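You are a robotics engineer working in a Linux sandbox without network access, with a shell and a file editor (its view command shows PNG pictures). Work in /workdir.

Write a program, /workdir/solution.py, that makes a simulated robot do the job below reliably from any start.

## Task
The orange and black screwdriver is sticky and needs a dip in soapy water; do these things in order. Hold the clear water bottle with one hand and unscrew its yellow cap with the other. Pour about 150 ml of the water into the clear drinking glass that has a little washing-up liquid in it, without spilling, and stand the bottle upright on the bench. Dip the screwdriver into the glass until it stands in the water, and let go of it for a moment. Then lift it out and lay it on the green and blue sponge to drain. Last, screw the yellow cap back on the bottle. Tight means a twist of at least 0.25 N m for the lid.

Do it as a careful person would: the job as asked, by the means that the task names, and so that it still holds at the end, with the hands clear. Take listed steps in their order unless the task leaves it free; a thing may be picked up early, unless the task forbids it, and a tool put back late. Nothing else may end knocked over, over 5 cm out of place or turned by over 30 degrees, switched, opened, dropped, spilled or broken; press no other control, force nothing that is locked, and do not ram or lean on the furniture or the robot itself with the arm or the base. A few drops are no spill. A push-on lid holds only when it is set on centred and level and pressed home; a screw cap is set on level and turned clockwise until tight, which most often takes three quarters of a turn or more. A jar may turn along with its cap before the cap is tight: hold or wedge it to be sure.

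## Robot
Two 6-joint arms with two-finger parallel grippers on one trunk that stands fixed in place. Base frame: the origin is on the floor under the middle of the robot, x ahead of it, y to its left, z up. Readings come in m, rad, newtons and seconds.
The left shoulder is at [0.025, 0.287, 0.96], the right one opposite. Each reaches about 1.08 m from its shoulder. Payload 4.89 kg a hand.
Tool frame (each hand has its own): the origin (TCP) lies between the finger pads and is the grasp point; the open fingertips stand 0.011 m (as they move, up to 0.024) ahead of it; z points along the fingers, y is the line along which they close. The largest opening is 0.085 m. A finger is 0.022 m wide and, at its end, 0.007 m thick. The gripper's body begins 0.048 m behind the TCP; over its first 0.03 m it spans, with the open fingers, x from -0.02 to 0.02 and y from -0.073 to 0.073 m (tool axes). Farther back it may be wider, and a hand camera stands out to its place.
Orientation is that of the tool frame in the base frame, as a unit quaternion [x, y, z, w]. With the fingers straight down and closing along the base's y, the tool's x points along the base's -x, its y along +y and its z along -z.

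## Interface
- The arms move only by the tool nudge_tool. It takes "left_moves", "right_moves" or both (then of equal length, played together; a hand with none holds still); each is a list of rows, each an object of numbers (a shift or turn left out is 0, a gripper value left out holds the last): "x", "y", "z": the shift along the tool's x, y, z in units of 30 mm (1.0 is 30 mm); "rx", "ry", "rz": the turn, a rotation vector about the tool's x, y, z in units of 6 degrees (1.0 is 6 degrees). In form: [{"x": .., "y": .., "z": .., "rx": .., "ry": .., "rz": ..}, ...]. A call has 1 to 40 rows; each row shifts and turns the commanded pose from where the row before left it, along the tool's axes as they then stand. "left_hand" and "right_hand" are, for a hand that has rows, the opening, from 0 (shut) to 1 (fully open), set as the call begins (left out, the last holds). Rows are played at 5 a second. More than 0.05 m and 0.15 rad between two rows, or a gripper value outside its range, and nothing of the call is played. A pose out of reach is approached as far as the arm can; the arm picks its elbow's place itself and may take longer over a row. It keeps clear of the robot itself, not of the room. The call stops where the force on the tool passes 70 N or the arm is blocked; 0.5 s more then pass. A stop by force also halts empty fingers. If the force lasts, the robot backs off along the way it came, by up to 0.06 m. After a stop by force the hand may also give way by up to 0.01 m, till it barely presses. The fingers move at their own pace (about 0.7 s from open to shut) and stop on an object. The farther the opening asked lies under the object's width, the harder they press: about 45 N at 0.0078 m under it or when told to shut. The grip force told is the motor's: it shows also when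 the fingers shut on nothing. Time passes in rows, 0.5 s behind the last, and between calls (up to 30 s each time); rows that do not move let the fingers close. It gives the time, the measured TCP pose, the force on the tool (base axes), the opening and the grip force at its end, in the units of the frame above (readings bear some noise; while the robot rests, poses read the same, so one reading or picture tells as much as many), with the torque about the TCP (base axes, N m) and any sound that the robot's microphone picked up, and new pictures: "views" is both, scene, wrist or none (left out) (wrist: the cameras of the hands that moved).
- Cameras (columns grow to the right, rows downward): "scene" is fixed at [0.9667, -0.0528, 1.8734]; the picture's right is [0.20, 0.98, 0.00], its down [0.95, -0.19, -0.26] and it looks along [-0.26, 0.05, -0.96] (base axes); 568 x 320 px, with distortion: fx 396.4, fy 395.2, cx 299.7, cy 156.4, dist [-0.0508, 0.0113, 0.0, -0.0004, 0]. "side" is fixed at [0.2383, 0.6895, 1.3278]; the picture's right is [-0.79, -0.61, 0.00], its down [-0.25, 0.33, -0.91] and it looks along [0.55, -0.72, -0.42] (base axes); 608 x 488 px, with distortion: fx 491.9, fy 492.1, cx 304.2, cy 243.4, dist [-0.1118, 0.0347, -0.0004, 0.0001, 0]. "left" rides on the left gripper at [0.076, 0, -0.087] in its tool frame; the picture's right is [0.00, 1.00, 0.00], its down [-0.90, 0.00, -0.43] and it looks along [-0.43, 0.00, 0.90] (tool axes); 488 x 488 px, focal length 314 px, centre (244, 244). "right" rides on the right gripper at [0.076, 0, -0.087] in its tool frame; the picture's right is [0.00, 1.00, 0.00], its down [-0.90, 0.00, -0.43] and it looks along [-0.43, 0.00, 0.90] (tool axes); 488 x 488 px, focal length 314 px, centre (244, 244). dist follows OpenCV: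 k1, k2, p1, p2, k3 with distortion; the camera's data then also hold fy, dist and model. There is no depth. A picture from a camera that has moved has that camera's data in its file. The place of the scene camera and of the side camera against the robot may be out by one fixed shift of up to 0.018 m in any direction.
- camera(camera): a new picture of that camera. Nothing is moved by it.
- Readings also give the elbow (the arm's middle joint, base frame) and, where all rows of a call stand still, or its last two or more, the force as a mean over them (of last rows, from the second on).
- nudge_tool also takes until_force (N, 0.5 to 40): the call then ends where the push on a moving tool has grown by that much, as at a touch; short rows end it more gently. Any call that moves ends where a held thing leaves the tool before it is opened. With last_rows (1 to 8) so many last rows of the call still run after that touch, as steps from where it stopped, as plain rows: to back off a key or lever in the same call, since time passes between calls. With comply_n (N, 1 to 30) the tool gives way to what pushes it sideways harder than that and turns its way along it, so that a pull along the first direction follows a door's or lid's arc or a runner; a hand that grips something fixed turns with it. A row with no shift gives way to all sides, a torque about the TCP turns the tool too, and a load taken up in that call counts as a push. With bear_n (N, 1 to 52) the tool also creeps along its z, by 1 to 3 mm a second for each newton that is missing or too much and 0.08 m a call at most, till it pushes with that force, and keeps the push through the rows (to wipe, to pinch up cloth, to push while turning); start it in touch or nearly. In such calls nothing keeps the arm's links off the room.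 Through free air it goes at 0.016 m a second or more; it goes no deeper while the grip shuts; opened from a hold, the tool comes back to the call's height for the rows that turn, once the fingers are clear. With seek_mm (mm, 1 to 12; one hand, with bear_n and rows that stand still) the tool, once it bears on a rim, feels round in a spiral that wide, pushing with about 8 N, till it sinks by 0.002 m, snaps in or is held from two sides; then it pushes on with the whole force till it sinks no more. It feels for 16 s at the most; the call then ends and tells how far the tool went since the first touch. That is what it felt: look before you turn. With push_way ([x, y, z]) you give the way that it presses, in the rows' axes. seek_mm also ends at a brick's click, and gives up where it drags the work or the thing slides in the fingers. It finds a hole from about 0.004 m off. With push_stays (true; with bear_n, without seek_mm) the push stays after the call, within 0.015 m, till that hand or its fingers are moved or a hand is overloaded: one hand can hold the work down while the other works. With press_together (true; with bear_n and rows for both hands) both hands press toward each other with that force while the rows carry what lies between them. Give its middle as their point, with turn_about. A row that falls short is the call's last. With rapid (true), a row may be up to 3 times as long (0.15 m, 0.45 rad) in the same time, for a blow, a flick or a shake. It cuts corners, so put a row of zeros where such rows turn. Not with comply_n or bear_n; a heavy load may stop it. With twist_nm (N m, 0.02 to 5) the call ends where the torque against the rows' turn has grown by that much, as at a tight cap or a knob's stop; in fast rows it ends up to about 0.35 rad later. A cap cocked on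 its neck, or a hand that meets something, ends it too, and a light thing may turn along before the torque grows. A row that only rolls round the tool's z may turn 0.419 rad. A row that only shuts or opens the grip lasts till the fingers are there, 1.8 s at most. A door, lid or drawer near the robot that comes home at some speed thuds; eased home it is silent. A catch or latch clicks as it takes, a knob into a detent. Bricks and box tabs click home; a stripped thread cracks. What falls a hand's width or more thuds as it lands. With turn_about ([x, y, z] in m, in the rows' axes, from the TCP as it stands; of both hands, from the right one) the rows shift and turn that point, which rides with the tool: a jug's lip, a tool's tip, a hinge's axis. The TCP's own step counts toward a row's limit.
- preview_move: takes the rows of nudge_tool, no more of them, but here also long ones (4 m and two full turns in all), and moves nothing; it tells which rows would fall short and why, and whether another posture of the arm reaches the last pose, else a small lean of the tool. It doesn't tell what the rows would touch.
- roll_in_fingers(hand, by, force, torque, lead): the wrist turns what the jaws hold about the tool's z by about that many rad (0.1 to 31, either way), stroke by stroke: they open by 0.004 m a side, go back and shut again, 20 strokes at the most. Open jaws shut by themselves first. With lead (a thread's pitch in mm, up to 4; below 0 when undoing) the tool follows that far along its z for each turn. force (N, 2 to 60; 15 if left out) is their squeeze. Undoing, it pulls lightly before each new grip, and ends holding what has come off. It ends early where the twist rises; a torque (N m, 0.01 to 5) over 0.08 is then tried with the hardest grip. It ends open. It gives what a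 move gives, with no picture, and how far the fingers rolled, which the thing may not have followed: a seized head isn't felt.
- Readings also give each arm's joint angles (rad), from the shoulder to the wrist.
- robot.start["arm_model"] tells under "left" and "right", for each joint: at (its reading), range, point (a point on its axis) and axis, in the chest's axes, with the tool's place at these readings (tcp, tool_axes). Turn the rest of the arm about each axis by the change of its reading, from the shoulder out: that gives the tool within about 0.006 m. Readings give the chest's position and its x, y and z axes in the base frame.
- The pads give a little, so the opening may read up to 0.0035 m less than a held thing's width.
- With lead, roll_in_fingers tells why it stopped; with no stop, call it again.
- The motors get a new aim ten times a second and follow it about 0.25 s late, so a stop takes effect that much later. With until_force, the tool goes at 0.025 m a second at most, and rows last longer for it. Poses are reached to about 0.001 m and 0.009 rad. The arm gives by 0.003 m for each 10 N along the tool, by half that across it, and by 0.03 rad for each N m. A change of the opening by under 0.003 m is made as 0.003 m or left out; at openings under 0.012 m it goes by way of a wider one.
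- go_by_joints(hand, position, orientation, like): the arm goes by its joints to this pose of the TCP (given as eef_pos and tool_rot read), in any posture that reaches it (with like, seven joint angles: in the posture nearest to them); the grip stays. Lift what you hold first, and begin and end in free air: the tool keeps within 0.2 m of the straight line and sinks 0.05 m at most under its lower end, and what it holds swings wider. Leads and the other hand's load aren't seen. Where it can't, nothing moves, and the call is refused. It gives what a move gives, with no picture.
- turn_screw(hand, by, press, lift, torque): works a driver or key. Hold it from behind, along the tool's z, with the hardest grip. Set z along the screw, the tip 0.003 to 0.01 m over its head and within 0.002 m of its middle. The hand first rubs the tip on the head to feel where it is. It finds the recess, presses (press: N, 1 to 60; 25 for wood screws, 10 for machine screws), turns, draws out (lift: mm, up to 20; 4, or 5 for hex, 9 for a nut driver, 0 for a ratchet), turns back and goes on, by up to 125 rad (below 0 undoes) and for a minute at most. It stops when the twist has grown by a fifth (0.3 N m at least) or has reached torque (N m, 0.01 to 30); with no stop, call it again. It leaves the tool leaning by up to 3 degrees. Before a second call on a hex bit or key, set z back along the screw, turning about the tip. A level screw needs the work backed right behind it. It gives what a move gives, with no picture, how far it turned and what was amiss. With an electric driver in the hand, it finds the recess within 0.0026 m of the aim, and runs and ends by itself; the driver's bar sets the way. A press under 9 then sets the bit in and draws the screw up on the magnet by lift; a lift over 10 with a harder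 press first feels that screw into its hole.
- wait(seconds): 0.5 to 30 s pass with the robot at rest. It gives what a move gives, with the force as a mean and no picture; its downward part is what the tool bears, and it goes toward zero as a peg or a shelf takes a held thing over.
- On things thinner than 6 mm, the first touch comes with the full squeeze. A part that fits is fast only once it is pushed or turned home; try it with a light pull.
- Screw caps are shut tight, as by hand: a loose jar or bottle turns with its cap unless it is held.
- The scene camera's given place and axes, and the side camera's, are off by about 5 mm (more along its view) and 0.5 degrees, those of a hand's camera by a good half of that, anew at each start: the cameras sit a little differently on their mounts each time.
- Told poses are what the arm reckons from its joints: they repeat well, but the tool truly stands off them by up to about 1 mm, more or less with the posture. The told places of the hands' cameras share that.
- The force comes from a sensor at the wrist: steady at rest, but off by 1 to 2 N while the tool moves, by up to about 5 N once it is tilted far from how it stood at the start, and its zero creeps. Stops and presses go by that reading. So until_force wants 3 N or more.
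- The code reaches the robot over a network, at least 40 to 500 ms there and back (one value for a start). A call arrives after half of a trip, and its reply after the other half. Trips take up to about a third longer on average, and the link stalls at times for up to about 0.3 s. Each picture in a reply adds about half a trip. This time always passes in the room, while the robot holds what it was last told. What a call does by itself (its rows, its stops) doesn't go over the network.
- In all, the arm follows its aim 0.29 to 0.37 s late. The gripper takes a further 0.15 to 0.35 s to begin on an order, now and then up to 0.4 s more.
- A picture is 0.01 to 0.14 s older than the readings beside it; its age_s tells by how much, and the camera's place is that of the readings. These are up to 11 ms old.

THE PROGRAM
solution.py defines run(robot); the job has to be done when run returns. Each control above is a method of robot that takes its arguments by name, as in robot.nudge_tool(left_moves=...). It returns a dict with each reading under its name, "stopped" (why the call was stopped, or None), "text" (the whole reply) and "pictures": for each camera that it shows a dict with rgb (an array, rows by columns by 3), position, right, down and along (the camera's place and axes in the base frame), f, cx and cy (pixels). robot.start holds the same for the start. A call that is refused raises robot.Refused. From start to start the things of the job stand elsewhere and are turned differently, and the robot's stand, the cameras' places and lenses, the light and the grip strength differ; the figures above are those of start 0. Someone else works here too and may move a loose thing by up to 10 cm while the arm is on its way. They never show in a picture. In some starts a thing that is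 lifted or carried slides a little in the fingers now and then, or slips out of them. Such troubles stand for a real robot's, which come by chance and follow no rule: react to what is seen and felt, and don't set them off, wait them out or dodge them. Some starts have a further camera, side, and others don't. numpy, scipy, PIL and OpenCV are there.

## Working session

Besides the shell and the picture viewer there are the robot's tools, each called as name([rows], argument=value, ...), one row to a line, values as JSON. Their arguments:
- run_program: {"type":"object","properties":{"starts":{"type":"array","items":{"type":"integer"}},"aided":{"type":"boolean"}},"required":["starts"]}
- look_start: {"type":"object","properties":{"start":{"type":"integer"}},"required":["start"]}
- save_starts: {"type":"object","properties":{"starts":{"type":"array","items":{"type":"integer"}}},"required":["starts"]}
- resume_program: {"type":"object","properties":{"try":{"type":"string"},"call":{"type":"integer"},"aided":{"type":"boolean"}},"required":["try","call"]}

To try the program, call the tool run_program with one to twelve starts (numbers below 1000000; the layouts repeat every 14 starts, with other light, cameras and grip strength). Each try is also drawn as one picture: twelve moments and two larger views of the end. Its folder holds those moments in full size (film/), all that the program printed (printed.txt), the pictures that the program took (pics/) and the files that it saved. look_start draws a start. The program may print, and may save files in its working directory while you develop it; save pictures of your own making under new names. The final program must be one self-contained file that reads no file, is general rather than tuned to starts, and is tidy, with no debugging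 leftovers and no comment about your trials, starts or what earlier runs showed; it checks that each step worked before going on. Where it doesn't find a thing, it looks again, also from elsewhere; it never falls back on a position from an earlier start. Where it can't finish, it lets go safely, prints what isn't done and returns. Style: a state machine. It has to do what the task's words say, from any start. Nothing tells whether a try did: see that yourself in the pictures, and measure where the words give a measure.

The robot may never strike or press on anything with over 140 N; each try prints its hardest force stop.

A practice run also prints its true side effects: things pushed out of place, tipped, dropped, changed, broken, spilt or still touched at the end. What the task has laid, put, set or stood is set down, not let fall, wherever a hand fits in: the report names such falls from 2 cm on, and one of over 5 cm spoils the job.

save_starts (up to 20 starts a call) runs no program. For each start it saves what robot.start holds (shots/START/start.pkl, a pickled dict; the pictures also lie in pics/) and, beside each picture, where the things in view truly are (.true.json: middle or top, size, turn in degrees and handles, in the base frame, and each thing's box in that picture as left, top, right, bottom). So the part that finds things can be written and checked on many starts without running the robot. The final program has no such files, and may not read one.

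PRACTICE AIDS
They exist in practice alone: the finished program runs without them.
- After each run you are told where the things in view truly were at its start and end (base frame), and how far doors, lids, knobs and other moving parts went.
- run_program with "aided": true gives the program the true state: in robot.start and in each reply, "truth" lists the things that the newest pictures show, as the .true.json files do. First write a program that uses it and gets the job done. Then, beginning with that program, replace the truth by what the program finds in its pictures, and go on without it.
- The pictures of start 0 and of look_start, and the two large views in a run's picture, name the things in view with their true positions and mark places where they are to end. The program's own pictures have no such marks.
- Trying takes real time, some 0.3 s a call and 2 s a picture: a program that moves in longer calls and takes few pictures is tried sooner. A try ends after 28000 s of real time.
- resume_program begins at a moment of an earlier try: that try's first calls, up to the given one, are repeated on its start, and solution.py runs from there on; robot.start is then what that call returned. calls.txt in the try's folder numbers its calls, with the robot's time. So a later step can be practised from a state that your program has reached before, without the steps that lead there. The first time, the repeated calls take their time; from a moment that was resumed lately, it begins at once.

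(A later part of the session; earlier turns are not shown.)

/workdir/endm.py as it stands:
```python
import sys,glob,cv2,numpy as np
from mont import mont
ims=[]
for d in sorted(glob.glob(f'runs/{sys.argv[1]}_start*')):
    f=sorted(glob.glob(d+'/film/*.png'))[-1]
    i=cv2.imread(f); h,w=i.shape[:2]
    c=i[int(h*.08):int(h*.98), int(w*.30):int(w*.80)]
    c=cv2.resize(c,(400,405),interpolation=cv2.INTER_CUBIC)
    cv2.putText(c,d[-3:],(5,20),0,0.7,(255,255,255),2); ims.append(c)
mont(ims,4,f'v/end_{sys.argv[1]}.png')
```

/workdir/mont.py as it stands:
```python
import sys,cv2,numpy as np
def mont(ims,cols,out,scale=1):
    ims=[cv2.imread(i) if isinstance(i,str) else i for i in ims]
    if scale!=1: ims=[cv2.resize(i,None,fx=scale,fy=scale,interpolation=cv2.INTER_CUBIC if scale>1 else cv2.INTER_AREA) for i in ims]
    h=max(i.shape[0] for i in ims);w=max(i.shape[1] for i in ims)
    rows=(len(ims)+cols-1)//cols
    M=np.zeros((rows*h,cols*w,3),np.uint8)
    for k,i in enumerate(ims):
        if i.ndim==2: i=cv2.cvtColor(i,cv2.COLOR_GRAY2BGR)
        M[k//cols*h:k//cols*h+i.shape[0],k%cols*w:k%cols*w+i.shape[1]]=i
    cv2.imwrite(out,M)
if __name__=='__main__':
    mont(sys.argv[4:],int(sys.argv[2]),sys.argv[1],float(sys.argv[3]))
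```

run_program(starts=[7000,7003,7004,7006,7007,7011,742000,742003,742004,742006,742007,742011], aided=false)

```text
start 7000: the program ran to its end; ended at 474 s after 220 calls; force stops 0; side effects: none; picture: runs/046_start7000/film.png
truly, at the start (base frame, m): water bottle middle [0.816, 0.039, 0.856], turned 134.0 degrees; drinking glass middle [0.871, -0.215, 0.805], turned -4.0 degrees; repair bench top top [1.01, -0.07, 0.75], turned 0.0 degrees; cross screwdriver middle [0.737, -0.384, 0.765], turned 3.0 degrees; sponge middle [0.849, 0.367, 0.766]; lid middle [0.816, 0.039, 0.96], turned 134.0 degrees
truly, at the end (base frame, m): water bottle middle [0.687, -0.201, 0.856], turned 105.0 degrees; drinking glass middle [0.871, -0.215, 0.805], turned -4.0 degrees; repair bench top top [1.01, -0.07, 0.75], turned 0.0 degrees; cross screwdriver middle [0.841, 0.399, 0.793], turned 94.0 degrees; sponge middle [0.849, 0.367, 0.766]; lid middle [0.687, -0.201, 0.96], turned -4.0 degrees
truly, parts that move: tape stop key slides from 0 (shut) to 4 (open) mm: -0 at the start, -0 to -0 on the way, -0 at the end; pedal footswitch slides from 0 (shut) to 3 (open) mm: -0 at the start, -0 to -0 on the way, -0 at the end; pedal power switch slides from 0 (shut) to 12 (open) mm: 0 at the start, 0 to 0 on the way, 0 at the end; dock copy key slides from 0 (shut) to 3 (open) mm: -0 at the start, -0 to -0 on the way, -0 at the end; tape rewind key slides from 0 (shut) to 4 (open) mm: -0 at the start, -0 to -0 on the way, -0 at the end; tape play key slides from 0 (shut) to 4 (open) mm: -0 at the start, -0 to -0 on the way, -0 at the end; tape record key slides from 0 (shut) to 4 (open) mm: -0 at the start, -0 to -0 on the way, -0 at the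 end; tape volume knob turns from 0 (shut) to 270 (open) degrees: 0 at the start, 0 to 0 on the way, 0 at the end
SURVEY
HOLD_BOTTLE
STEADY_BOTTLE
UNSCREW
PUT_CAP_DOWN
POUR
STAND_BOTTLE
TAKE_DRIVER
DIP
TAKE_DRIVER
DRAIN
HOLD_BOTTLE
STEADY_BOTTLE
TAKE_CAP
SCREW_ON
CLEAR_HANDS
Done, with about 149 ml poured.

start 7003: the program ran to its end; ended at 574 s after 229 calls; force stops 0; side effects: none; picture: runs/046_start7003/film.png
truly, at the start (base frame, m): water bottle middle [0.673, 0.114, 0.856], turned 173.0 degrees; drinking glass middle [0.795, 0.015, 0.805], turned 122.0 degrees; repair bench top top [0.96, -0.07, 0.75], turned 0.0 degrees; cross screwdriver middle [0.67, -0.482, 0.765], turned 61.0 degrees; sponge middle [0.778, 0.366, 0.766]; lid middle [0.673, 0.114, 0.96], turned 173.0 degrees
truly, at the end (base frame, m): water bottle middle [0.64, -0.362, 0.856], turned 146.0 degrees; drinking glass middle [0.795, 0.015, 0.805], turned 122.0 degrees; repair bench top top [0.96, -0.07, 0.75], turned 0.0 degrees; cross screwdriver middle [0.748, 0.372, 0.795], turned 166.0 degrees; sponge middle [0.778, 0.365, 0.766]; lid middle [0.64, -0.362, 0.96], turned -42.0 degrees
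truly, parts that move: tape rewind key slides from 0 (shut) to 4 (open) mm: -0 at the start, -0 to -0 on the way, -0 at the end; tape play key slides from 0 (shut) to 4 (open) mm: -0 at the start, -0 to -0 on the way, -0 at the end; tape stop key slides from 0 (shut) to 4 (open) mm: -0 at the start, -0 to -0 on the way, -0 at the end; tape volume knob turns from 0 (shut) to 270 (open) degrees: 0 at the start, 0 to 0 on the way, 0 at the end; pedal footswitch slides from 0 (shut) to 3 (open) mm: -0 at the start, -0 to -0 on the way, -0 at the end; echo mix knob turns from 0 (shut) to 270 (open) degrees: 0 at the start, 0 to 0 on the way, 0 at the end; echo time knob turns from 0 (shut) to 270 (open) degrees: 0 at the start, 0 to 0 on the way, 0 at the end; charger contact four slides from 0 (shut) to 3 (open) mm: -0 at the start, -0 to -0 on the way, -0 at the end
SURVEY
HOLD_BOTTLE
STEADY_BOTTLE
UNSCREW
PUT_CAP_DOWN
POUR
  setback: the bottle slipped as it was lifted
HOLD_BOTTLE
POUR
STAND_BOTTLE
TAKE_DRIVER
DIP
TAKE_DRIVER
DRAIN
HOLD_BOTTLE
STEADY_BOTTLE
TAKE_CAP
SCREW_ON
CLEAR_HANDS
Done, with about 152 ml poured.

start 7004: the program ran to its end; ended at 582 s after 217 calls; force stops 0; side effects: none; picture: runs/046_start7004/film.png
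truly, at the start (base frame, m): water bottle middle [0.613, -0.12, 0.856], turned -134.0 degrees; drinking glass middle [0.801, -0.139, 0.805], turned 172.0 degrees; repair bench top top [0.96, -0.07, 0.75], turned 0.0 degrees; cross screwdriver middle [0.847, -0.401, 0.765], turned -92.0 degrees; sponge middle [0.755, 0.381, 0.766]; lid middle [0.613, -0.12, 0.96], turned -134.0 degrees
truly, at the end (base frame, m): water bottle middle [0.723, -0.279, 0.856], turned -94.0 degrees; drinking glass middle [0.801, -0.139, 0.805], turned 172.0 degrees; repair bench top top [0.96, -0.07, 0.75], turned 0.0 degrees; cross screwdriver middle [0.747, 0.351, 0.795], turned -84.0 degrees; sponge middle [0.755, 0.381, 0.766]; lid middle [0.723, -0.279, 0.96], turned 32.0 degrees
truly, parts that move: tape rewind key slides from 0 (shut) to 4 (open) mm: -0 at the start, -0 to -0 on the way, -0 at the end; tape play key slides from 0 (shut) to 4 (open) mm: -0 at the start, -0 to -0 on the way, -0 at the end; tape stop key slides from 0 (shut) to 4 (open) mm: -0 at the start, -0 to -0 on the way, -0 at the end; pedal footswitch slides from 0 (shut) to 3 (open) mm: -0 at the start, -0 to -0 on the way, -0 at the end; echo time knob turns from 0 (shut) to 270 (open) degrees: 0 at the start, 0 to 0 on the way, 0 at the end; echo mix knob turns from 0 (shut) to 270 (open) degrees: 0 at the start, 0 to 0 on the way, 0 at the end; dock copy key slides from 0 (shut) to 3 (open) mm: -0 at the start, -0 to -0 on the way, -0 at the end; tape record key slides from 0 (shut) to 4 (open) mm: -0 at the start, -0 to -0 on the way, -0 at the end
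SURVEY
HOLD_BOTTLE
STEADY_BOTTLE
UNSCREW
PUT_CAP_DOWN
POUR
STAND_BOTTLE
TAKE_DRIVER
DIP
TAKE_DRIVER
DRAIN
HOLD_BOTTLE
STEADY_BOTTLE
TAKE_CAP
SCREW_ON
CLEAR_HANDS
Done, with about 146 ml poured.

start 7006: the program ran to its end; ended at 519 s after 226 calls; force stops 0; side effects: none; picture: runs/046_start7006/film.png
truly, at the start (base frame, m): water bottle middle [0.606, 0.185, 0.856], turned 91.0 degrees; drinking glass middle [0.756, -0.038, 0.805], turned -110.0 degrees; repair bench top top [0.96, -0.02, 0.75], turned 0.0 degrees; cross screwdriver middle [0.66, -0.378, 0.765], turned 152.0 degrees; sponge middle [0.77, 0.517, 0.766]; lid middle [0.606, 0.185, 0.96], turned 91.0 degrees
truly, at the end (base frame, m): water bottle middle [0.64, -0.12, 0.856], turned 101.0 degrees; drinking glass middle [0.756, -0.038, 0.805], turned -110.0 degrees; repair bench top top [0.96, -0.02, 0.75], turned 0.0 degrees; cross screwdriver middle [0.75, 0.492, 0.795], turned -130.0 degrees; sponge middle [0.77, 0.517, 0.766]; lid middle [0.64, -0.12, 0.96], turned -111.0 degrees
truly, parts that move: tape stop key slides from 0 (shut) to 4 (open) mm: -0 at the start, -0 to -0 on the way, -0 at the end; tape rewind key slides from 0 (shut) to 4 (open) mm: -0 at the start, -0 to -0 on the way, -0 at the end; tape volume knob turns from 0 (shut) to 270 (open) degrees: 0 at the start, 0 to 0 on the way, 0 at the end; pedal footswitch slides from 0 (shut) to 3 (open) mm: -0 at the start, -0 to -0 on the way, -0 at the end; echo time knob turns from 0 (shut) to 270 (open) degrees: 0 at the start, 0 to 0 on the way, 0 at the end; echo mix knob turns from 0 (shut) to 270 (open) degrees: 0 at the start, 0 to 0 on the way, 0 at the end; dock copy key slides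 from 0 (shut) to 3 (open) mm: -0 at the start, -0 to -0 on the way, -0 at the end; tape record key slides from 0 (shut) to 4 (open) mm: -0 at the start, -0 to -0 on the way, -0 at the end
SURVEY
HOLD_BOTTLE
STEADY_BOTTLE
UNSCREW
PUT_CAP_DOWN
POUR
STAND_BOTTLE
TAKE_DRIVER
DIP
TAKE_DRIVER
DRAIN
HOLD_BOTTLE
STEADY_BOTTLE
TAKE_CAP
SCREW_ON
CLEAR_HANDS
Done, with about 152 ml poured.

start 7007: the program ran to its end; ended at 601 s after 261 calls; force stops 0; side effects: none; picture: runs/046_start7007/film.png
truly, at the start (base frame, m): water bottle middle [0.753, 0.303, 0.856], turned 88.0 degrees; drinking glass middle [0.795, -0.005, 0.805], turned 101.0 degrees; repair bench top top [0.96, -0.02, 0.75], turned 0.0 degrees; cross screwdriver middle [0.699, -0.493, 0.765], turned 61.0 degrees; sponge middle [0.688, 0.502, 0.766]; lid middle [0.753, 0.303, 0.96], turned 88.0 degrees; tape stop key middle [0.909, 0.394, 0.794], slid to -0.0 (shut 0.0, open 0.004); tape rewind key middle [0.907, 0.428, 0.794], slid to -0.0 (shut 0.0, open 0.004); tape play key middle [0.905, 0.462, 0.794], slid to -0.0 (shut 0.0, open 0.004); tape record key middle [0.903, 0.495, 0.794], slid to -0.0 (shut 0.0, open 0.004); tape volume knob middle [0.942, 0.391, 0.796], turned to 0.0 degrees (shut 0.0, open 270.0); cassette middle [0.88, 0.28, 0.754], turned -94.0 degrees
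truly, at the end (base frame, m): water bottle middle [0.635, -0.357, 0.856], turned 46.0 degrees; drinking glass middle [0.795, -0.005, 0.805], turned 101.0 degrees; repair bench top top [0.96, -0.02, 0.75], turned 0.0 degrees; cross screwdriver middle [0.694, 0.476, 0.794], turned -74.0 degrees; sponge middle [0.687, 0.502, 0.766]; lid middle [0.635, -0.358, 0.96], turned -122.0 degrees
truly, parts that move: tape stop key slides from 0 (shut) to 4 (open) mm: -0 at the start, -0 to -0 on the way, -0 at the end; tape rewind key slides from 0 (shut) to 4 (open) mm: -0 at the start, -0 to -0 on the way, -0 at the end; tape play key slides from 0 (shut) to 4 (open) mm: -0 at the start, -0 to -0 on the way, -0 at the end; tape record key slides from 0 (shut) to 4 (open) mm: -0 at the start, -0 to -0 on the way, -0 at the end; tape volume knob turns from 0 (shut) to 270 (open) degrees: 0 at the start, 0 to 0 on the way, 0 at the end; echo time knob turns from 0 (shut) to 270 (open) degrees: 0 at the start, 0 to 0 on the way, 0 at the end; pedal power switch slides from 0 (shut) to 12 (open) mm: 0 at the start, 0 to 0 on the way, 0 at the end; pedal footswitch slides from 0 (shut) to 3 (open) mm: -0 at the start, -0 to -0 on the way, -0 at the end
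SURVEY
HOLD_BOTTLE
STEADY_BOTTLE
UNSCREW
PUT_CAP_DOWN
POUR
STAND_BOTTLE
TAKE_DRIVER
DIP
TAKE_DRIVER
DRAIN
  setback: the driver slipped out of the fingers
SEARCH
TAKE_DRIVER
DRAIN
HOLD_BOTTLE
STEADY_BOTTLE
TAKE_CAP
SCREW_ON
CLEAR_HANDS
Done, with about 146 ml poured.

start 7011: the program ran to its end; ended at 540 s after 239 calls; force stops 0; side effects: none; picture: runs/046_start7011/film.png
truly, at the start (base frame, m): water bottle middle [0.714, 0.102, 0.856], turned -109.0 degrees; drinking glass middle [0.851, -0.066, 0.805], turned -5.0 degrees; repair bench top top [1.01, -0.02, 0.75], turned 0.0 degrees; cross screwdriver middle [0.857, -0.336, 0.765], turned -139.0 degrees; sponge middle [0.701, 0.351, 0.766]; lid middle [0.714, 0.102, 0.96], turned -110.0 degrees
truly, at the end (base frame, m): water bottle middle [0.687, 0.12, 0.856], turned -91.0 degrees; drinking glass middle [0.851, -0.066, 0.805], turned -5.0 degrees; repair bench top top [1.01, -0.02, 0.75], turned 0.0 degrees; cross screwdriver middle [0.731, 0.356, 0.794], turned 14.0 degrees; sponge middle [0.701, 0.351, 0.766]; lid middle [0.687, 0.12, 0.96], turned 177.0 degrees
truly, parts that move: pedal footswitch slides from 0 (shut) to 3 (open) mm: -0 at the start, -0 to -0 on the way, -0 at the end; echo mix knob turns from 0 (shut) to 270 (open) degrees: 0 at the start, 0 to 0 on the way, 0 at the end; echo time knob turns from 0 (shut) to 270 (open) degrees: 0 at the start, 0 to 0 on the way, 0 at the end; tape rewind key slides from 0 (shut) to 4 (open) mm: -0 at the start, -0 to -0 on the way, -0 at the end; tape play key slides from 0 (shut) to 4 (open) mm: -0 at the start, -0 to -0 on the way, -0 at the end; tape stop key slides from 0 (shut) to 4 (open) mm: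 -0 at the start, -0 to -0 on the way, -0 at the end; tape record key slides from 0 (shut) to 4 (open) mm: -0 at the start, -0 to -0 on the way, -0 at the end; tape volume knob turns from 0 (shut) to 270 (open) degrees: 0 at the start, 0 to 0 on the way, 0 at the end
SURVEY
HOLD_BOTTLE
STEADY_BOTTLE
UNSCREW
PUT_CAP_DOWN
POUR
STAND_BOTTLE
TAKE_DRIVER
DIP
TAKE_DRIVER
DRAIN
HOLD_BOTTLE
STEADY_BOTTLE
TAKE_CAP
SCREW_ON
  setback: the cap has slid in the fingers
TAKE_CAP
SCREW_ON
CLEAR_HANDS
Done, with about 147 ml poured.

start 742000: the program ran to its end; ended at 521 s after 232 calls; force stops 0; side effects: none; picture: runs/046_start742000/film.png
truly, at the start (base frame, m): water bottle middle [0.816, 0.039, 0.856], turned 134.0 degrees; drinking glass middle [0.871, -0.215, 0.805], turned -4.0 degrees; repair bench top top [1.01, -0.07, 0.75], turned 0.0 degrees; cross screwdriver middle [0.737, -0.384, 0.765], turned 3.0 degrees; sponge middle [0.849, 0.367, 0.766]; lid middle [0.816, 0.039, 0.96], turned 134.0 degrees
truly, at the end (base frame, m): water bottle middle [0.688, -0.2, 0.856], turned 106.0 degrees; drinking glass middle [0.871, -0.215, 0.805], turned -4.0 degrees; repair bench top top [1.01, -0.07, 0.75], turned 0.0 degrees; cross screwdriver middle [0.842, 0.398, 0.793], turned 94.0 degrees; sponge middle [0.849, 0.367, 0.766]; lid middle [0.688, -0.2, 0.96], turned -6.0 degrees
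truly, parts that move: tape stop key slides from 0 (shut) to 4 (open) mm: -0 at the start, -0 to -0 on the way, -0 at the end; pedal footswitch slides from 0 (shut) to 3 (open) mm: -0 at the start, -0 to -0 on the way, -0 at the end; pedal power switch slides from 0 (shut) to 12 (open) mm: 0 at the start, 0 to 0 on the way, 0 at the end; dock copy key slides from 0 (shut) to 3 (open) mm: -0 at the start, -0 to -0 on the way, -0 at the end; tape rewind key slides from 0 (shut) to 4 (open) mm: -0 at the start, -0 to -0 on the way, -0 at the end; tape play key slides from 0 (shut) to 4 (open) mm: -0 at the start, -0 to -0 on the way, -0 at the end; tape record key slides from 0 (shut) to 4 (open) mm: -0 at the start, -0 to -0 on the way, -0 at the end; tape volume knob turns from 0 (shut) to 270 (open) degrees: 0 at the start, 0 to 0 on the way, 0 at the end
SURVEY
HOLD_BOTTLE
STEADY_BOTTLE
UNSCREW
PUT_CAP_DOWN
POUR
STAND_BOTTLE
TAKE_DRIVER
DIP
TAKE_DRIVER
DRAIN
HOLD_BOTTLE
STEADY_BOTTLE
TAKE_CAP
SCREW_ON
CLEAR_HANDS
Done, with about 147 ml poured.

start 742003: the program ran to its end; ended at 490 s after 212 calls; force stops 0; side effects: none; picture: runs/046_start742003/film.png
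truly, at the start (base frame, m): water bottle middle [0.673, 0.114, 0.856], turned 173.0 degrees; drinking glass middle [0.795, 0.015, 0.805], turned 122.0 degrees; repair bench top top [0.96, -0.07, 0.75], turned 0.0 degrees; cross screwdriver middle [0.67, -0.482, 0.765], turned 61.0 degrees; sponge middle [0.778, 0.366, 0.766]; lid middle [0.673, 0.114, 0.96], turned 173.0 degrees
truly, at the end (base frame, m): water bottle middle [0.637, -0.361, 0.856], turned 157.0 degrees; drinking glass middle [0.795, 0.015, 0.805], turned 122.0 degrees; repair bench top top [0.96, -0.07, 0.75], turned 0.0 degrees; cross screwdriver middle [0.75, 0.384, 0.796], turned 150.0 degrees; sponge middle [0.778, 0.366, 0.766]; lid middle [0.637, -0.361, 0.96], turned -38.0 degrees
truly, parts that move: tape rewind key slides from 0 (shut) to 4 (open) mm: -0 at the start, -0 to -0 on the way, -0 at the end; tape play key slides from 0 (shut) to 4 (open) mm: -0 at the start, -0 to -0 on the way, -0 at the end; tape stop key slides from 0 (shut) to 4 (open) mm: -0 at the start, -0 to -0 on the way, -0 at the end; tape volume knob turns from 0 (shut) to 270 (open) degrees: 0 at the start, 0 to 0 on the way, 0 at the end; pedal power switch slides from 0 (shut) to 12 (open) mm: 0 at the start, 0 to 0 on the way, 0 at the end; pedal footswitch slides from 0 (shut) to 3 (open) mm: -0 at the start, -0 to -0 on the way, -0 at the end; echo mix knob turns from 0 (shut) to 270 (open) degrees: 0 at the start, 0 to 0 on the way, 0 at the end; echo time knob turns from 0 (shut) to 270 (open) degrees: 0 at the start, 0 to 0 on the way, 0 at the end
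SURVEY
HOLD_BOTTLE
STEADY_BOTTLE
UNSCREW
PUT_CAP_DOWN
POUR
STAND_BOTTLE
TAKE_DRIVER
DIP
TAKE_DRIVER
DRAIN
HOLD_BOTTLE
STEADY_BOTTLE
TAKE_CAP
SCREW_ON
CLEAR_HANDS
Done, with about 149 ml poured.

start 742004: the program ran to its end; ended at 496 s after 222 calls; force stops 0; side effects: none; picture: runs/046_start742004/film.png
truly, at the start (base frame, m): water bottle middle [0.613, -0.12, 0.856], turned -134.0 degrees; drinking glass middle [0.801, -0.139, 0.805], turned 172.0 degrees; repair bench top top [0.96, -0.07, 0.75], turned 0.0 degrees; cross screwdriver middle [0.847, -0.401, 0.765], turned -92.0 degrees; sponge middle [0.755, 0.381, 0.766]; lid middle [0.613, -0.12, 0.96], turned -134.0 degrees
truly, at the end (base frame, m): water bottle middle [0.634, -0.039, 0.856], turned -120.0 degrees; drinking glass middle [0.801, -0.139, 0.805], turned 172.0 degrees; repair bench top top [0.96, -0.07, 0.75], turned 0.0 degrees; cross screwdriver middle [0.732, 0.404, 0.796], turned 129.0 degrees; sponge middle [0.755, 0.381, 0.766]
truly, parts that move: tape rewind key slides from 0 (shut) to 4 (open) mm: -0 at the start, -0 to -0 on the way, -0 at the end; tape play key slides from 0 (shut) to 4 (open) mm: -0 at the start, -0 to -0 on the way, -0 at the end; tape stop key slides from 0 (shut) to 4 (open) mm: -0 at the start, -0 to -0 on the way, -0 at the end; echo time knob turns from 0 (shut) to 270 (open) degrees: 0 at the start, 0 to 0 on the way, 0 at the end; dock copy key slides from 0 (shut) to 3 (open) mm: -0 at the start, -0 to -0 on the way, -0 at the end; tape record key slides from 0 (shut) to 4 (open) mm: -0 at the start, -0 to -0 on the way, -0 at the end; tape volume knob turns from 0 (shut) to 270 (open) degrees: 0 at the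 start, 0 to 0 on the way, 0 at the end; tape recorder lid turns from 0 (shut) to 100 (open) degrees: -0 at the start, -0 to -0 on the way, -0 at the end
SURVEY
HOLD_BOTTLE
STEADY_BOTTLE
UNSCREW
PUT_CAP_DOWN
POUR
STAND_BOTTLE
TAKE_DRIVER
DIP
TAKE_DRIVER
DRAIN
HOLD_BOTTLE
STEADY_BOTTLE
TAKE_CAP
SCREW_ON
CLEAR_HANDS
Done, with about 150 ml poured.

start 742006: the program ran to its end; ended at 519 s after 219 calls; force stops 0; side effects: none; picture: runs/046_start742006/film.png
truly, at the start (base frame, m): water bottle middle [0.606, 0.185, 0.856], turned 91.0 degrees; drinking glass middle [0.756, -0.038, 0.805], turned -110.0 degrees; repair bench top top [0.96, -0.02, 0.75], turned 0.0 degrees; cross screwdriver middle [0.66, -0.378, 0.765], turned 152.0 degrees; sponge middle [0.77, 0.517, 0.766]; lid middle [0.606, 0.185, 0.96], turned 91.0 degrees
truly, at the end (base frame, m): water bottle middle [0.639, -0.12, 0.856], turned 91.0 degrees; drinking glass middle [0.756, -0.038, 0.805], turned -110.0 degrees; repair bench top top [0.96, -0.02, 0.75], turned 0.0 degrees; cross screwdriver middle [0.749, 0.494, 0.795], turned -114.0 degrees; sponge middle [0.77, 0.517, 0.766]; lid middle [0.639, -0.12, 0.96], turned -120.0 degrees
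truly, parts that move: tape stop key slides from 0 (shut) to 4 (open) mm: -0 at the start, -0 to -0 on the way, -0 at the end; tape rewind key slides from 0 (shut) to 4 (open) mm: -0 at the start, -0 to -0 on the way, -0 at the end; tape volume knob turns from 0 (shut) to 270 (open) degrees: 0 at the start, 0 to 0 on the way, 0 at the end; pedal footswitch slides from 0 (shut) to 3 (open) mm: -0 at the start, -0 to -0 on the way, -0 at the end; echo time knob turns from 0 (shut) to 270 (open) degrees: 0 at the start, 0 to 0 on the way, 0 at the end; echo mix knob turns from 0 (shut) to 270 (open) degrees: 0 at the start, 0 to 0 on the way, 0 at the end; tape record key slides from 0 (shut) to 4 (open) mm: -0 at the start, -0 to -0 on the way, -0 at the end; tape play key slides from 0 (shut) to 4 (open) mm: -0 at the start, -0 to -0 on the way, -0 at the end
SURVEY
HOLD_BOTTLE
STEADY_BOTTLE
UNSCREW
PUT_CAP_DOWN
POUR
STAND_BOTTLE
TAKE_DRIVER
DIP
TAKE_DRIVER
DRAIN
HOLD_BOTTLE
STEADY_BOTTLE
TAKE_CAP
SCREW_ON
CLEAR_HANDS
Done, with about 146 ml poured.

start 742007: the program ran to its end; ended at 644 s after 280 calls; force stops 0; side effects: none; picture: runs/046_start742007/film.png
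truly, at the start (base frame, m): water bottle middle [0.753, 0.303, 0.856], turned 88.0 degrees; drinking glass middle [0.795, -0.005, 0.805], turned 101.0 degrees; repair bench top top [0.96, -0.02, 0.75], turned 0.0 degrees; cross screwdriver middle [0.699, -0.493, 0.765], turned 61.0 degrees; sponge middle [0.688, 0.502, 0.766]; lid middle [0.753, 0.303, 0.96], turned 88.0 degrees
truly, at the end (base frame, m): water bottle middle [0.639, -0.362, 0.856], turned 59.0 degrees; drinking glass middle [0.795, -0.005, 0.805], turned 101.0 degrees; repair bench top top [0.96, -0.02, 0.75], turned 0.0 degrees; cross screwdriver middle [0.682, 0.471, 0.796], turned -103.0 degrees; sponge middle [0.688, 0.502, 0.766]; lid middle [0.639, -0.362, 0.96], turned -125.0 degrees
truly, parts that move: tape stop key slides from 0 (shut) to 4 (open) mm: -0 at the start, -0 to -0 on the way, -0 at the end; tape rewind key slides from 0 (shut) to 4 (open) mm: -0 at the start, -0 to -0 on the way, -0 at the end; tape play key slides from 0 (shut) to 4 (open) mm: -0 at the start, -0 to -0 on the way, -0 at the end; tape record key slides from 0 (shut) to 4 (open) mm: -0 at the start, -0 to -0 on the way, -0 at the end; tape volume knob turns from 0 (shut) to 270 (open) degrees: 0 at the start, 0 to 0 on the way, 0 at the end; tape recorder lid turns from 0 (shut) to 100 (open) degrees: -0 at the start, -0 to -0 on the way, -0 at the end; echo time knob turns from 0 (shut) to 270 (open) degrees: 0 at the start, 0 to 0 on the way, 0 at the end; pedal power switch slides from 0 (shut) to 12 (open) mm: 0 at the start, 0 to 0 on the way, 0 at the end
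SURVEY
HOLD_BOTTLE
STEADY_BOTTLE
UNSCREW
PUT_CAP_DOWN
POUR
  setback: the bottle has slipped in the fingers
STAND_BOTTLE
HOLD_BOTTLE
POUR
STAND_BOTTLE
TAKE_DRIVER
DIP
TAKE_DRIVER
DRAIN
HOLD_BOTTLE
STEADY_BOTTLE
TAKE_CAP
SCREW_ON
CLEAR_HANDS
Done, with about 152 ml poured.

start 742011: the program ran to its end; ended at 532 s after 234 calls; force stops 0; side effects: none; picture: runs/046_start742011/film.png
truly, at the start (base frame, m): water bottle middle [0.714, 0.102, 0.856], turned -109.0 degrees; drinking glass middle [0.851, -0.066, 0.805], turned -5.0 degrees; repair bench top top [1.01, -0.02, 0.75], turned 0.0 degrees; cross screwdriver middle [0.857, -0.336, 0.765], turned -139.0 degrees; sponge middle [0.701, 0.351, 0.766]; lid middle [0.714, 0.102, 0.96], turned -110.0 degrees
truly, at the end (base frame, m): water bottle middle [0.691, 0.121, 0.856], turned -91.0 degrees; drinking glass middle [0.851, -0.066, 0.805], turned -5.0 degrees; repair bench top top [1.01, -0.02, 0.75], turned 0.0 degrees; cross screwdriver middle [0.731, 0.363, 0.794], turned 12.0 degrees; sponge middle [0.701, 0.351, 0.766]; lid middle [0.691, 0.121, 0.96], turned 42.0 degrees
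truly, parts that move: pedal footswitch slides from 0 (shut) to 3 (open) mm: -0 at the start, -0 to -0 on the way, -0 at the end; echo mix knob turns from 0 (shut) to 270 (open) degrees: 0 at the start, 0 to 0 on the way, 0 at the end; echo time knob turns from 0 (shut) to 270 (open) degrees: 0 at the start, 0 to 0 on the way, 0 at the end; tape rewind key slides from 0 (shut) to 4 (open) mm: -0 at the start, -0 to -0 on the way, -0 at the end; tape play key slides from 0 (shut) to 4 (open) mm: -0 at the start, -0 to -0 on the way, -0 at the end; tape stop key slides from 0 (shut) to 4 (open) mm: -0 at the start, -0 to -0 on the way, -0 at the end; tape record key slides from 0 (shut) to 4 (open) mm: -0 at the start, -0 to -0 on the way, -0 at the end; tape volume knob turns from 0 (shut) to 270 (open) degrees: 0 at the start, 0 to 0 on the way, 0 at the end
SURVEY
HOLD_BOTTLE
STEADY_BOTTLE
UNSCREW
PUT_CAP_DOWN
POUR
STAND_BOTTLE
TAKE_DRIVER
DIP
TAKE_DRIVER
DRAIN
HOLD_BOTTLE
STEADY_BOTTLE
TAKE_CAP
SCREW_ON
CLEAR_HANDS
Done, with about 155 ml poured.
```

```bash
cd /workdir && python3 endm.py 046 && cmp solution.py final_1835.keep && cmp solution.py runs/046_start7000/solution.py && echo same; grep -h -c "slipped out" runs/04[56]_start*/printed.txt | tr '\n' ' '; echo; grep setback runs/04[56]_start*/printed.txt; grep -h Done runs/04[56]_start*/printed.txt | sort | uniq -c
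```

```text
same
0 0 1 0 0 0 0 0 0 1 1 2 0 0 0 0 1 0 0 0 0 0 0 0 
runs/045_start104729/printed.txt:  setback: the bottle has slipped in the fingers
runs/045_start25033/printed.txt:  setback: the cap has slid in the fingers
runs/045_start25033/printed.txt:  setback: the cap slipped out of the fingers
runs/045_start812345/printed.txt:  setback: the cap slipped out of the fingers
runs/045_start8416/printed.txt:  setback: the driver slipped out of the fingers
runs/045_start987654/printed.txt:  setback: the driver slipped out of the fingers
runs/045_start987654/printed.txt:  setback: the driver slipped out of the fingers
runs/046_start7003/printed.txt:  setback: the bottle slipped as it was lifted
runs/046_start7007/printed.txt:  setback: the driver slipped out of the fingers
runs/046_start7011/printed.txt:  setback: the cap has slid in the fingers
runs/046_start742007/printed.txt:  setback: the bottle has slipped in the fingers
      4 Done, with about 146 ml poured.
      6 Done, with about 147 ml poured.
      4 Done, with about 149 ml poured.
      4 Done, with about 150 ml poured.
      5 Done, with about 152 ml poured.
      1 Done, with about 155 ml poured.
```

View /workdir/v/end_046.png

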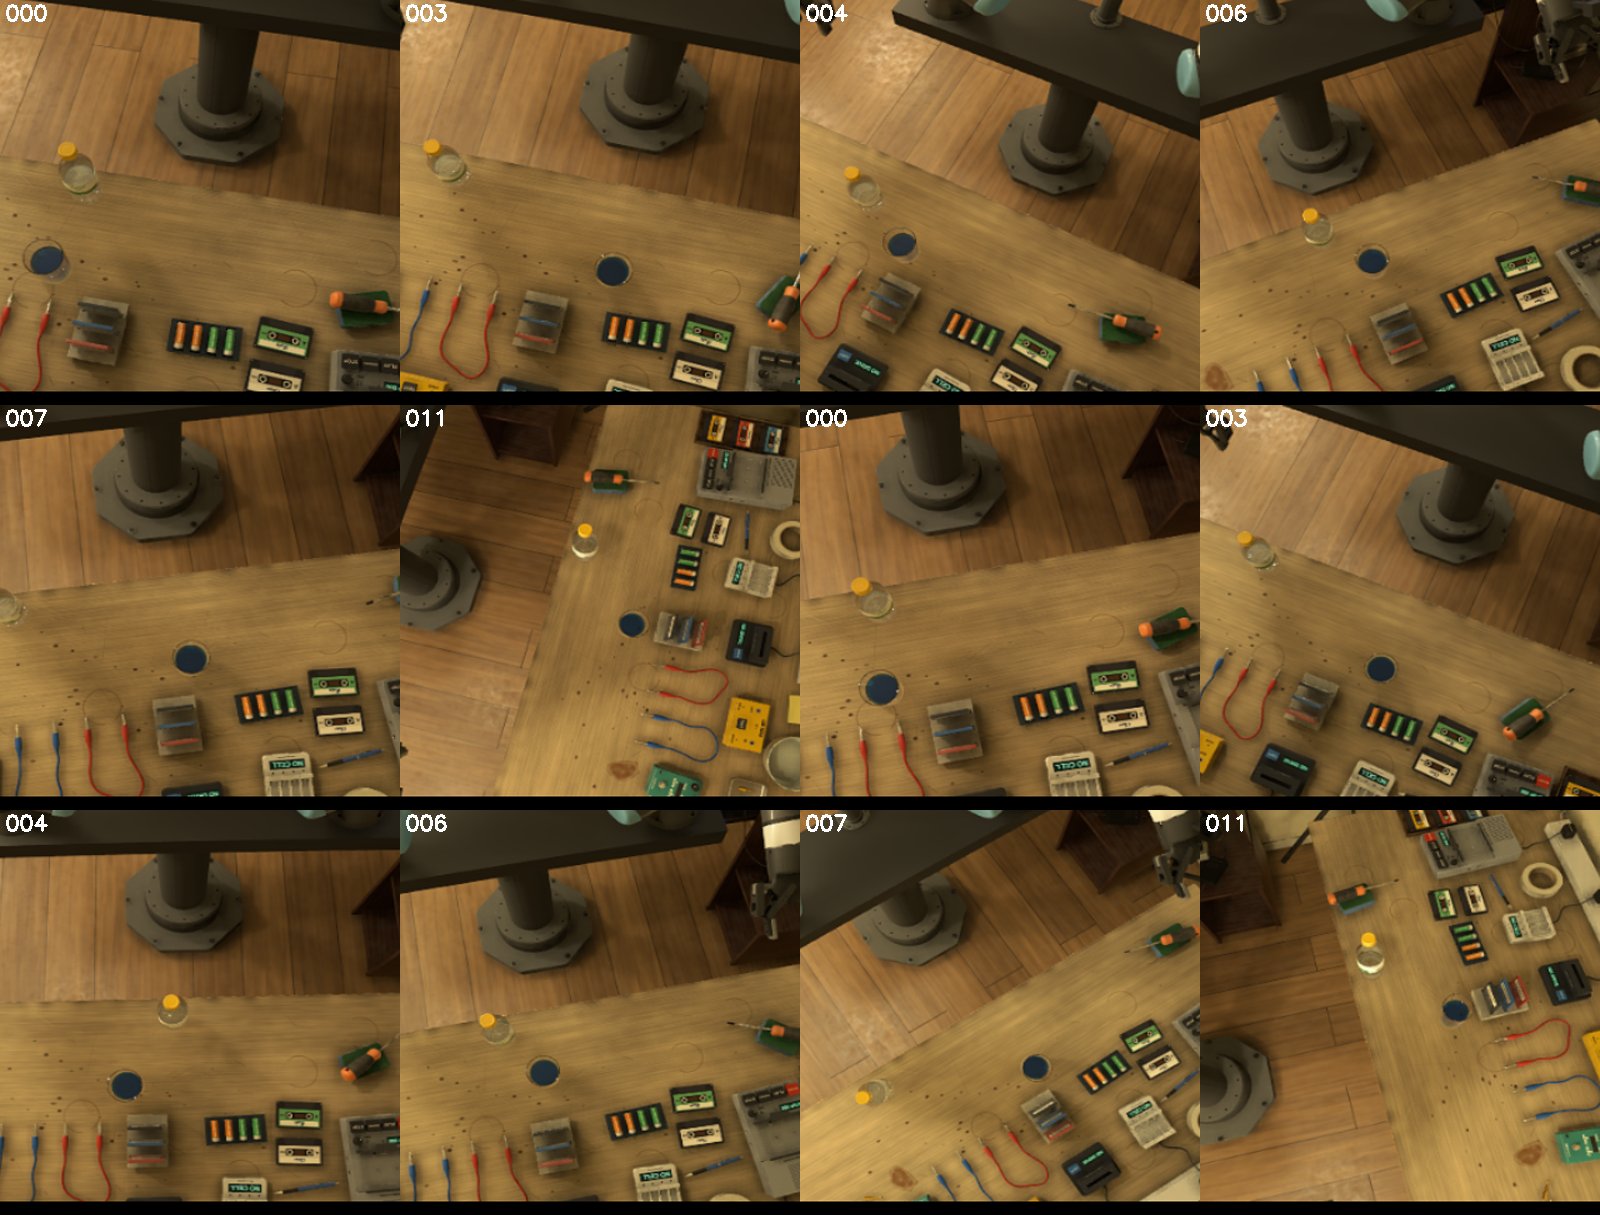

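View /workdir/runs/046_start7007/film.png

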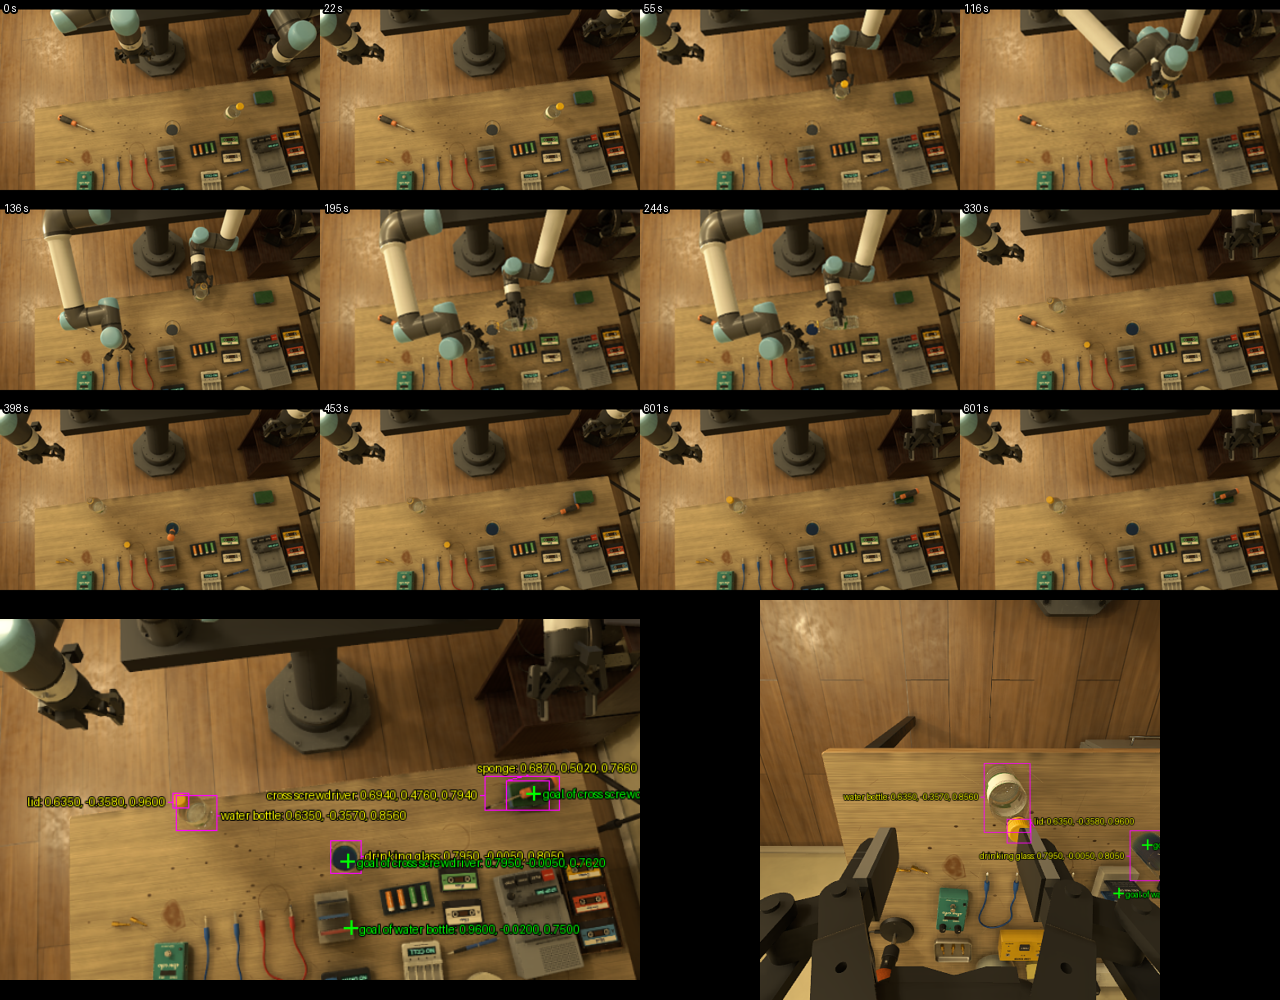

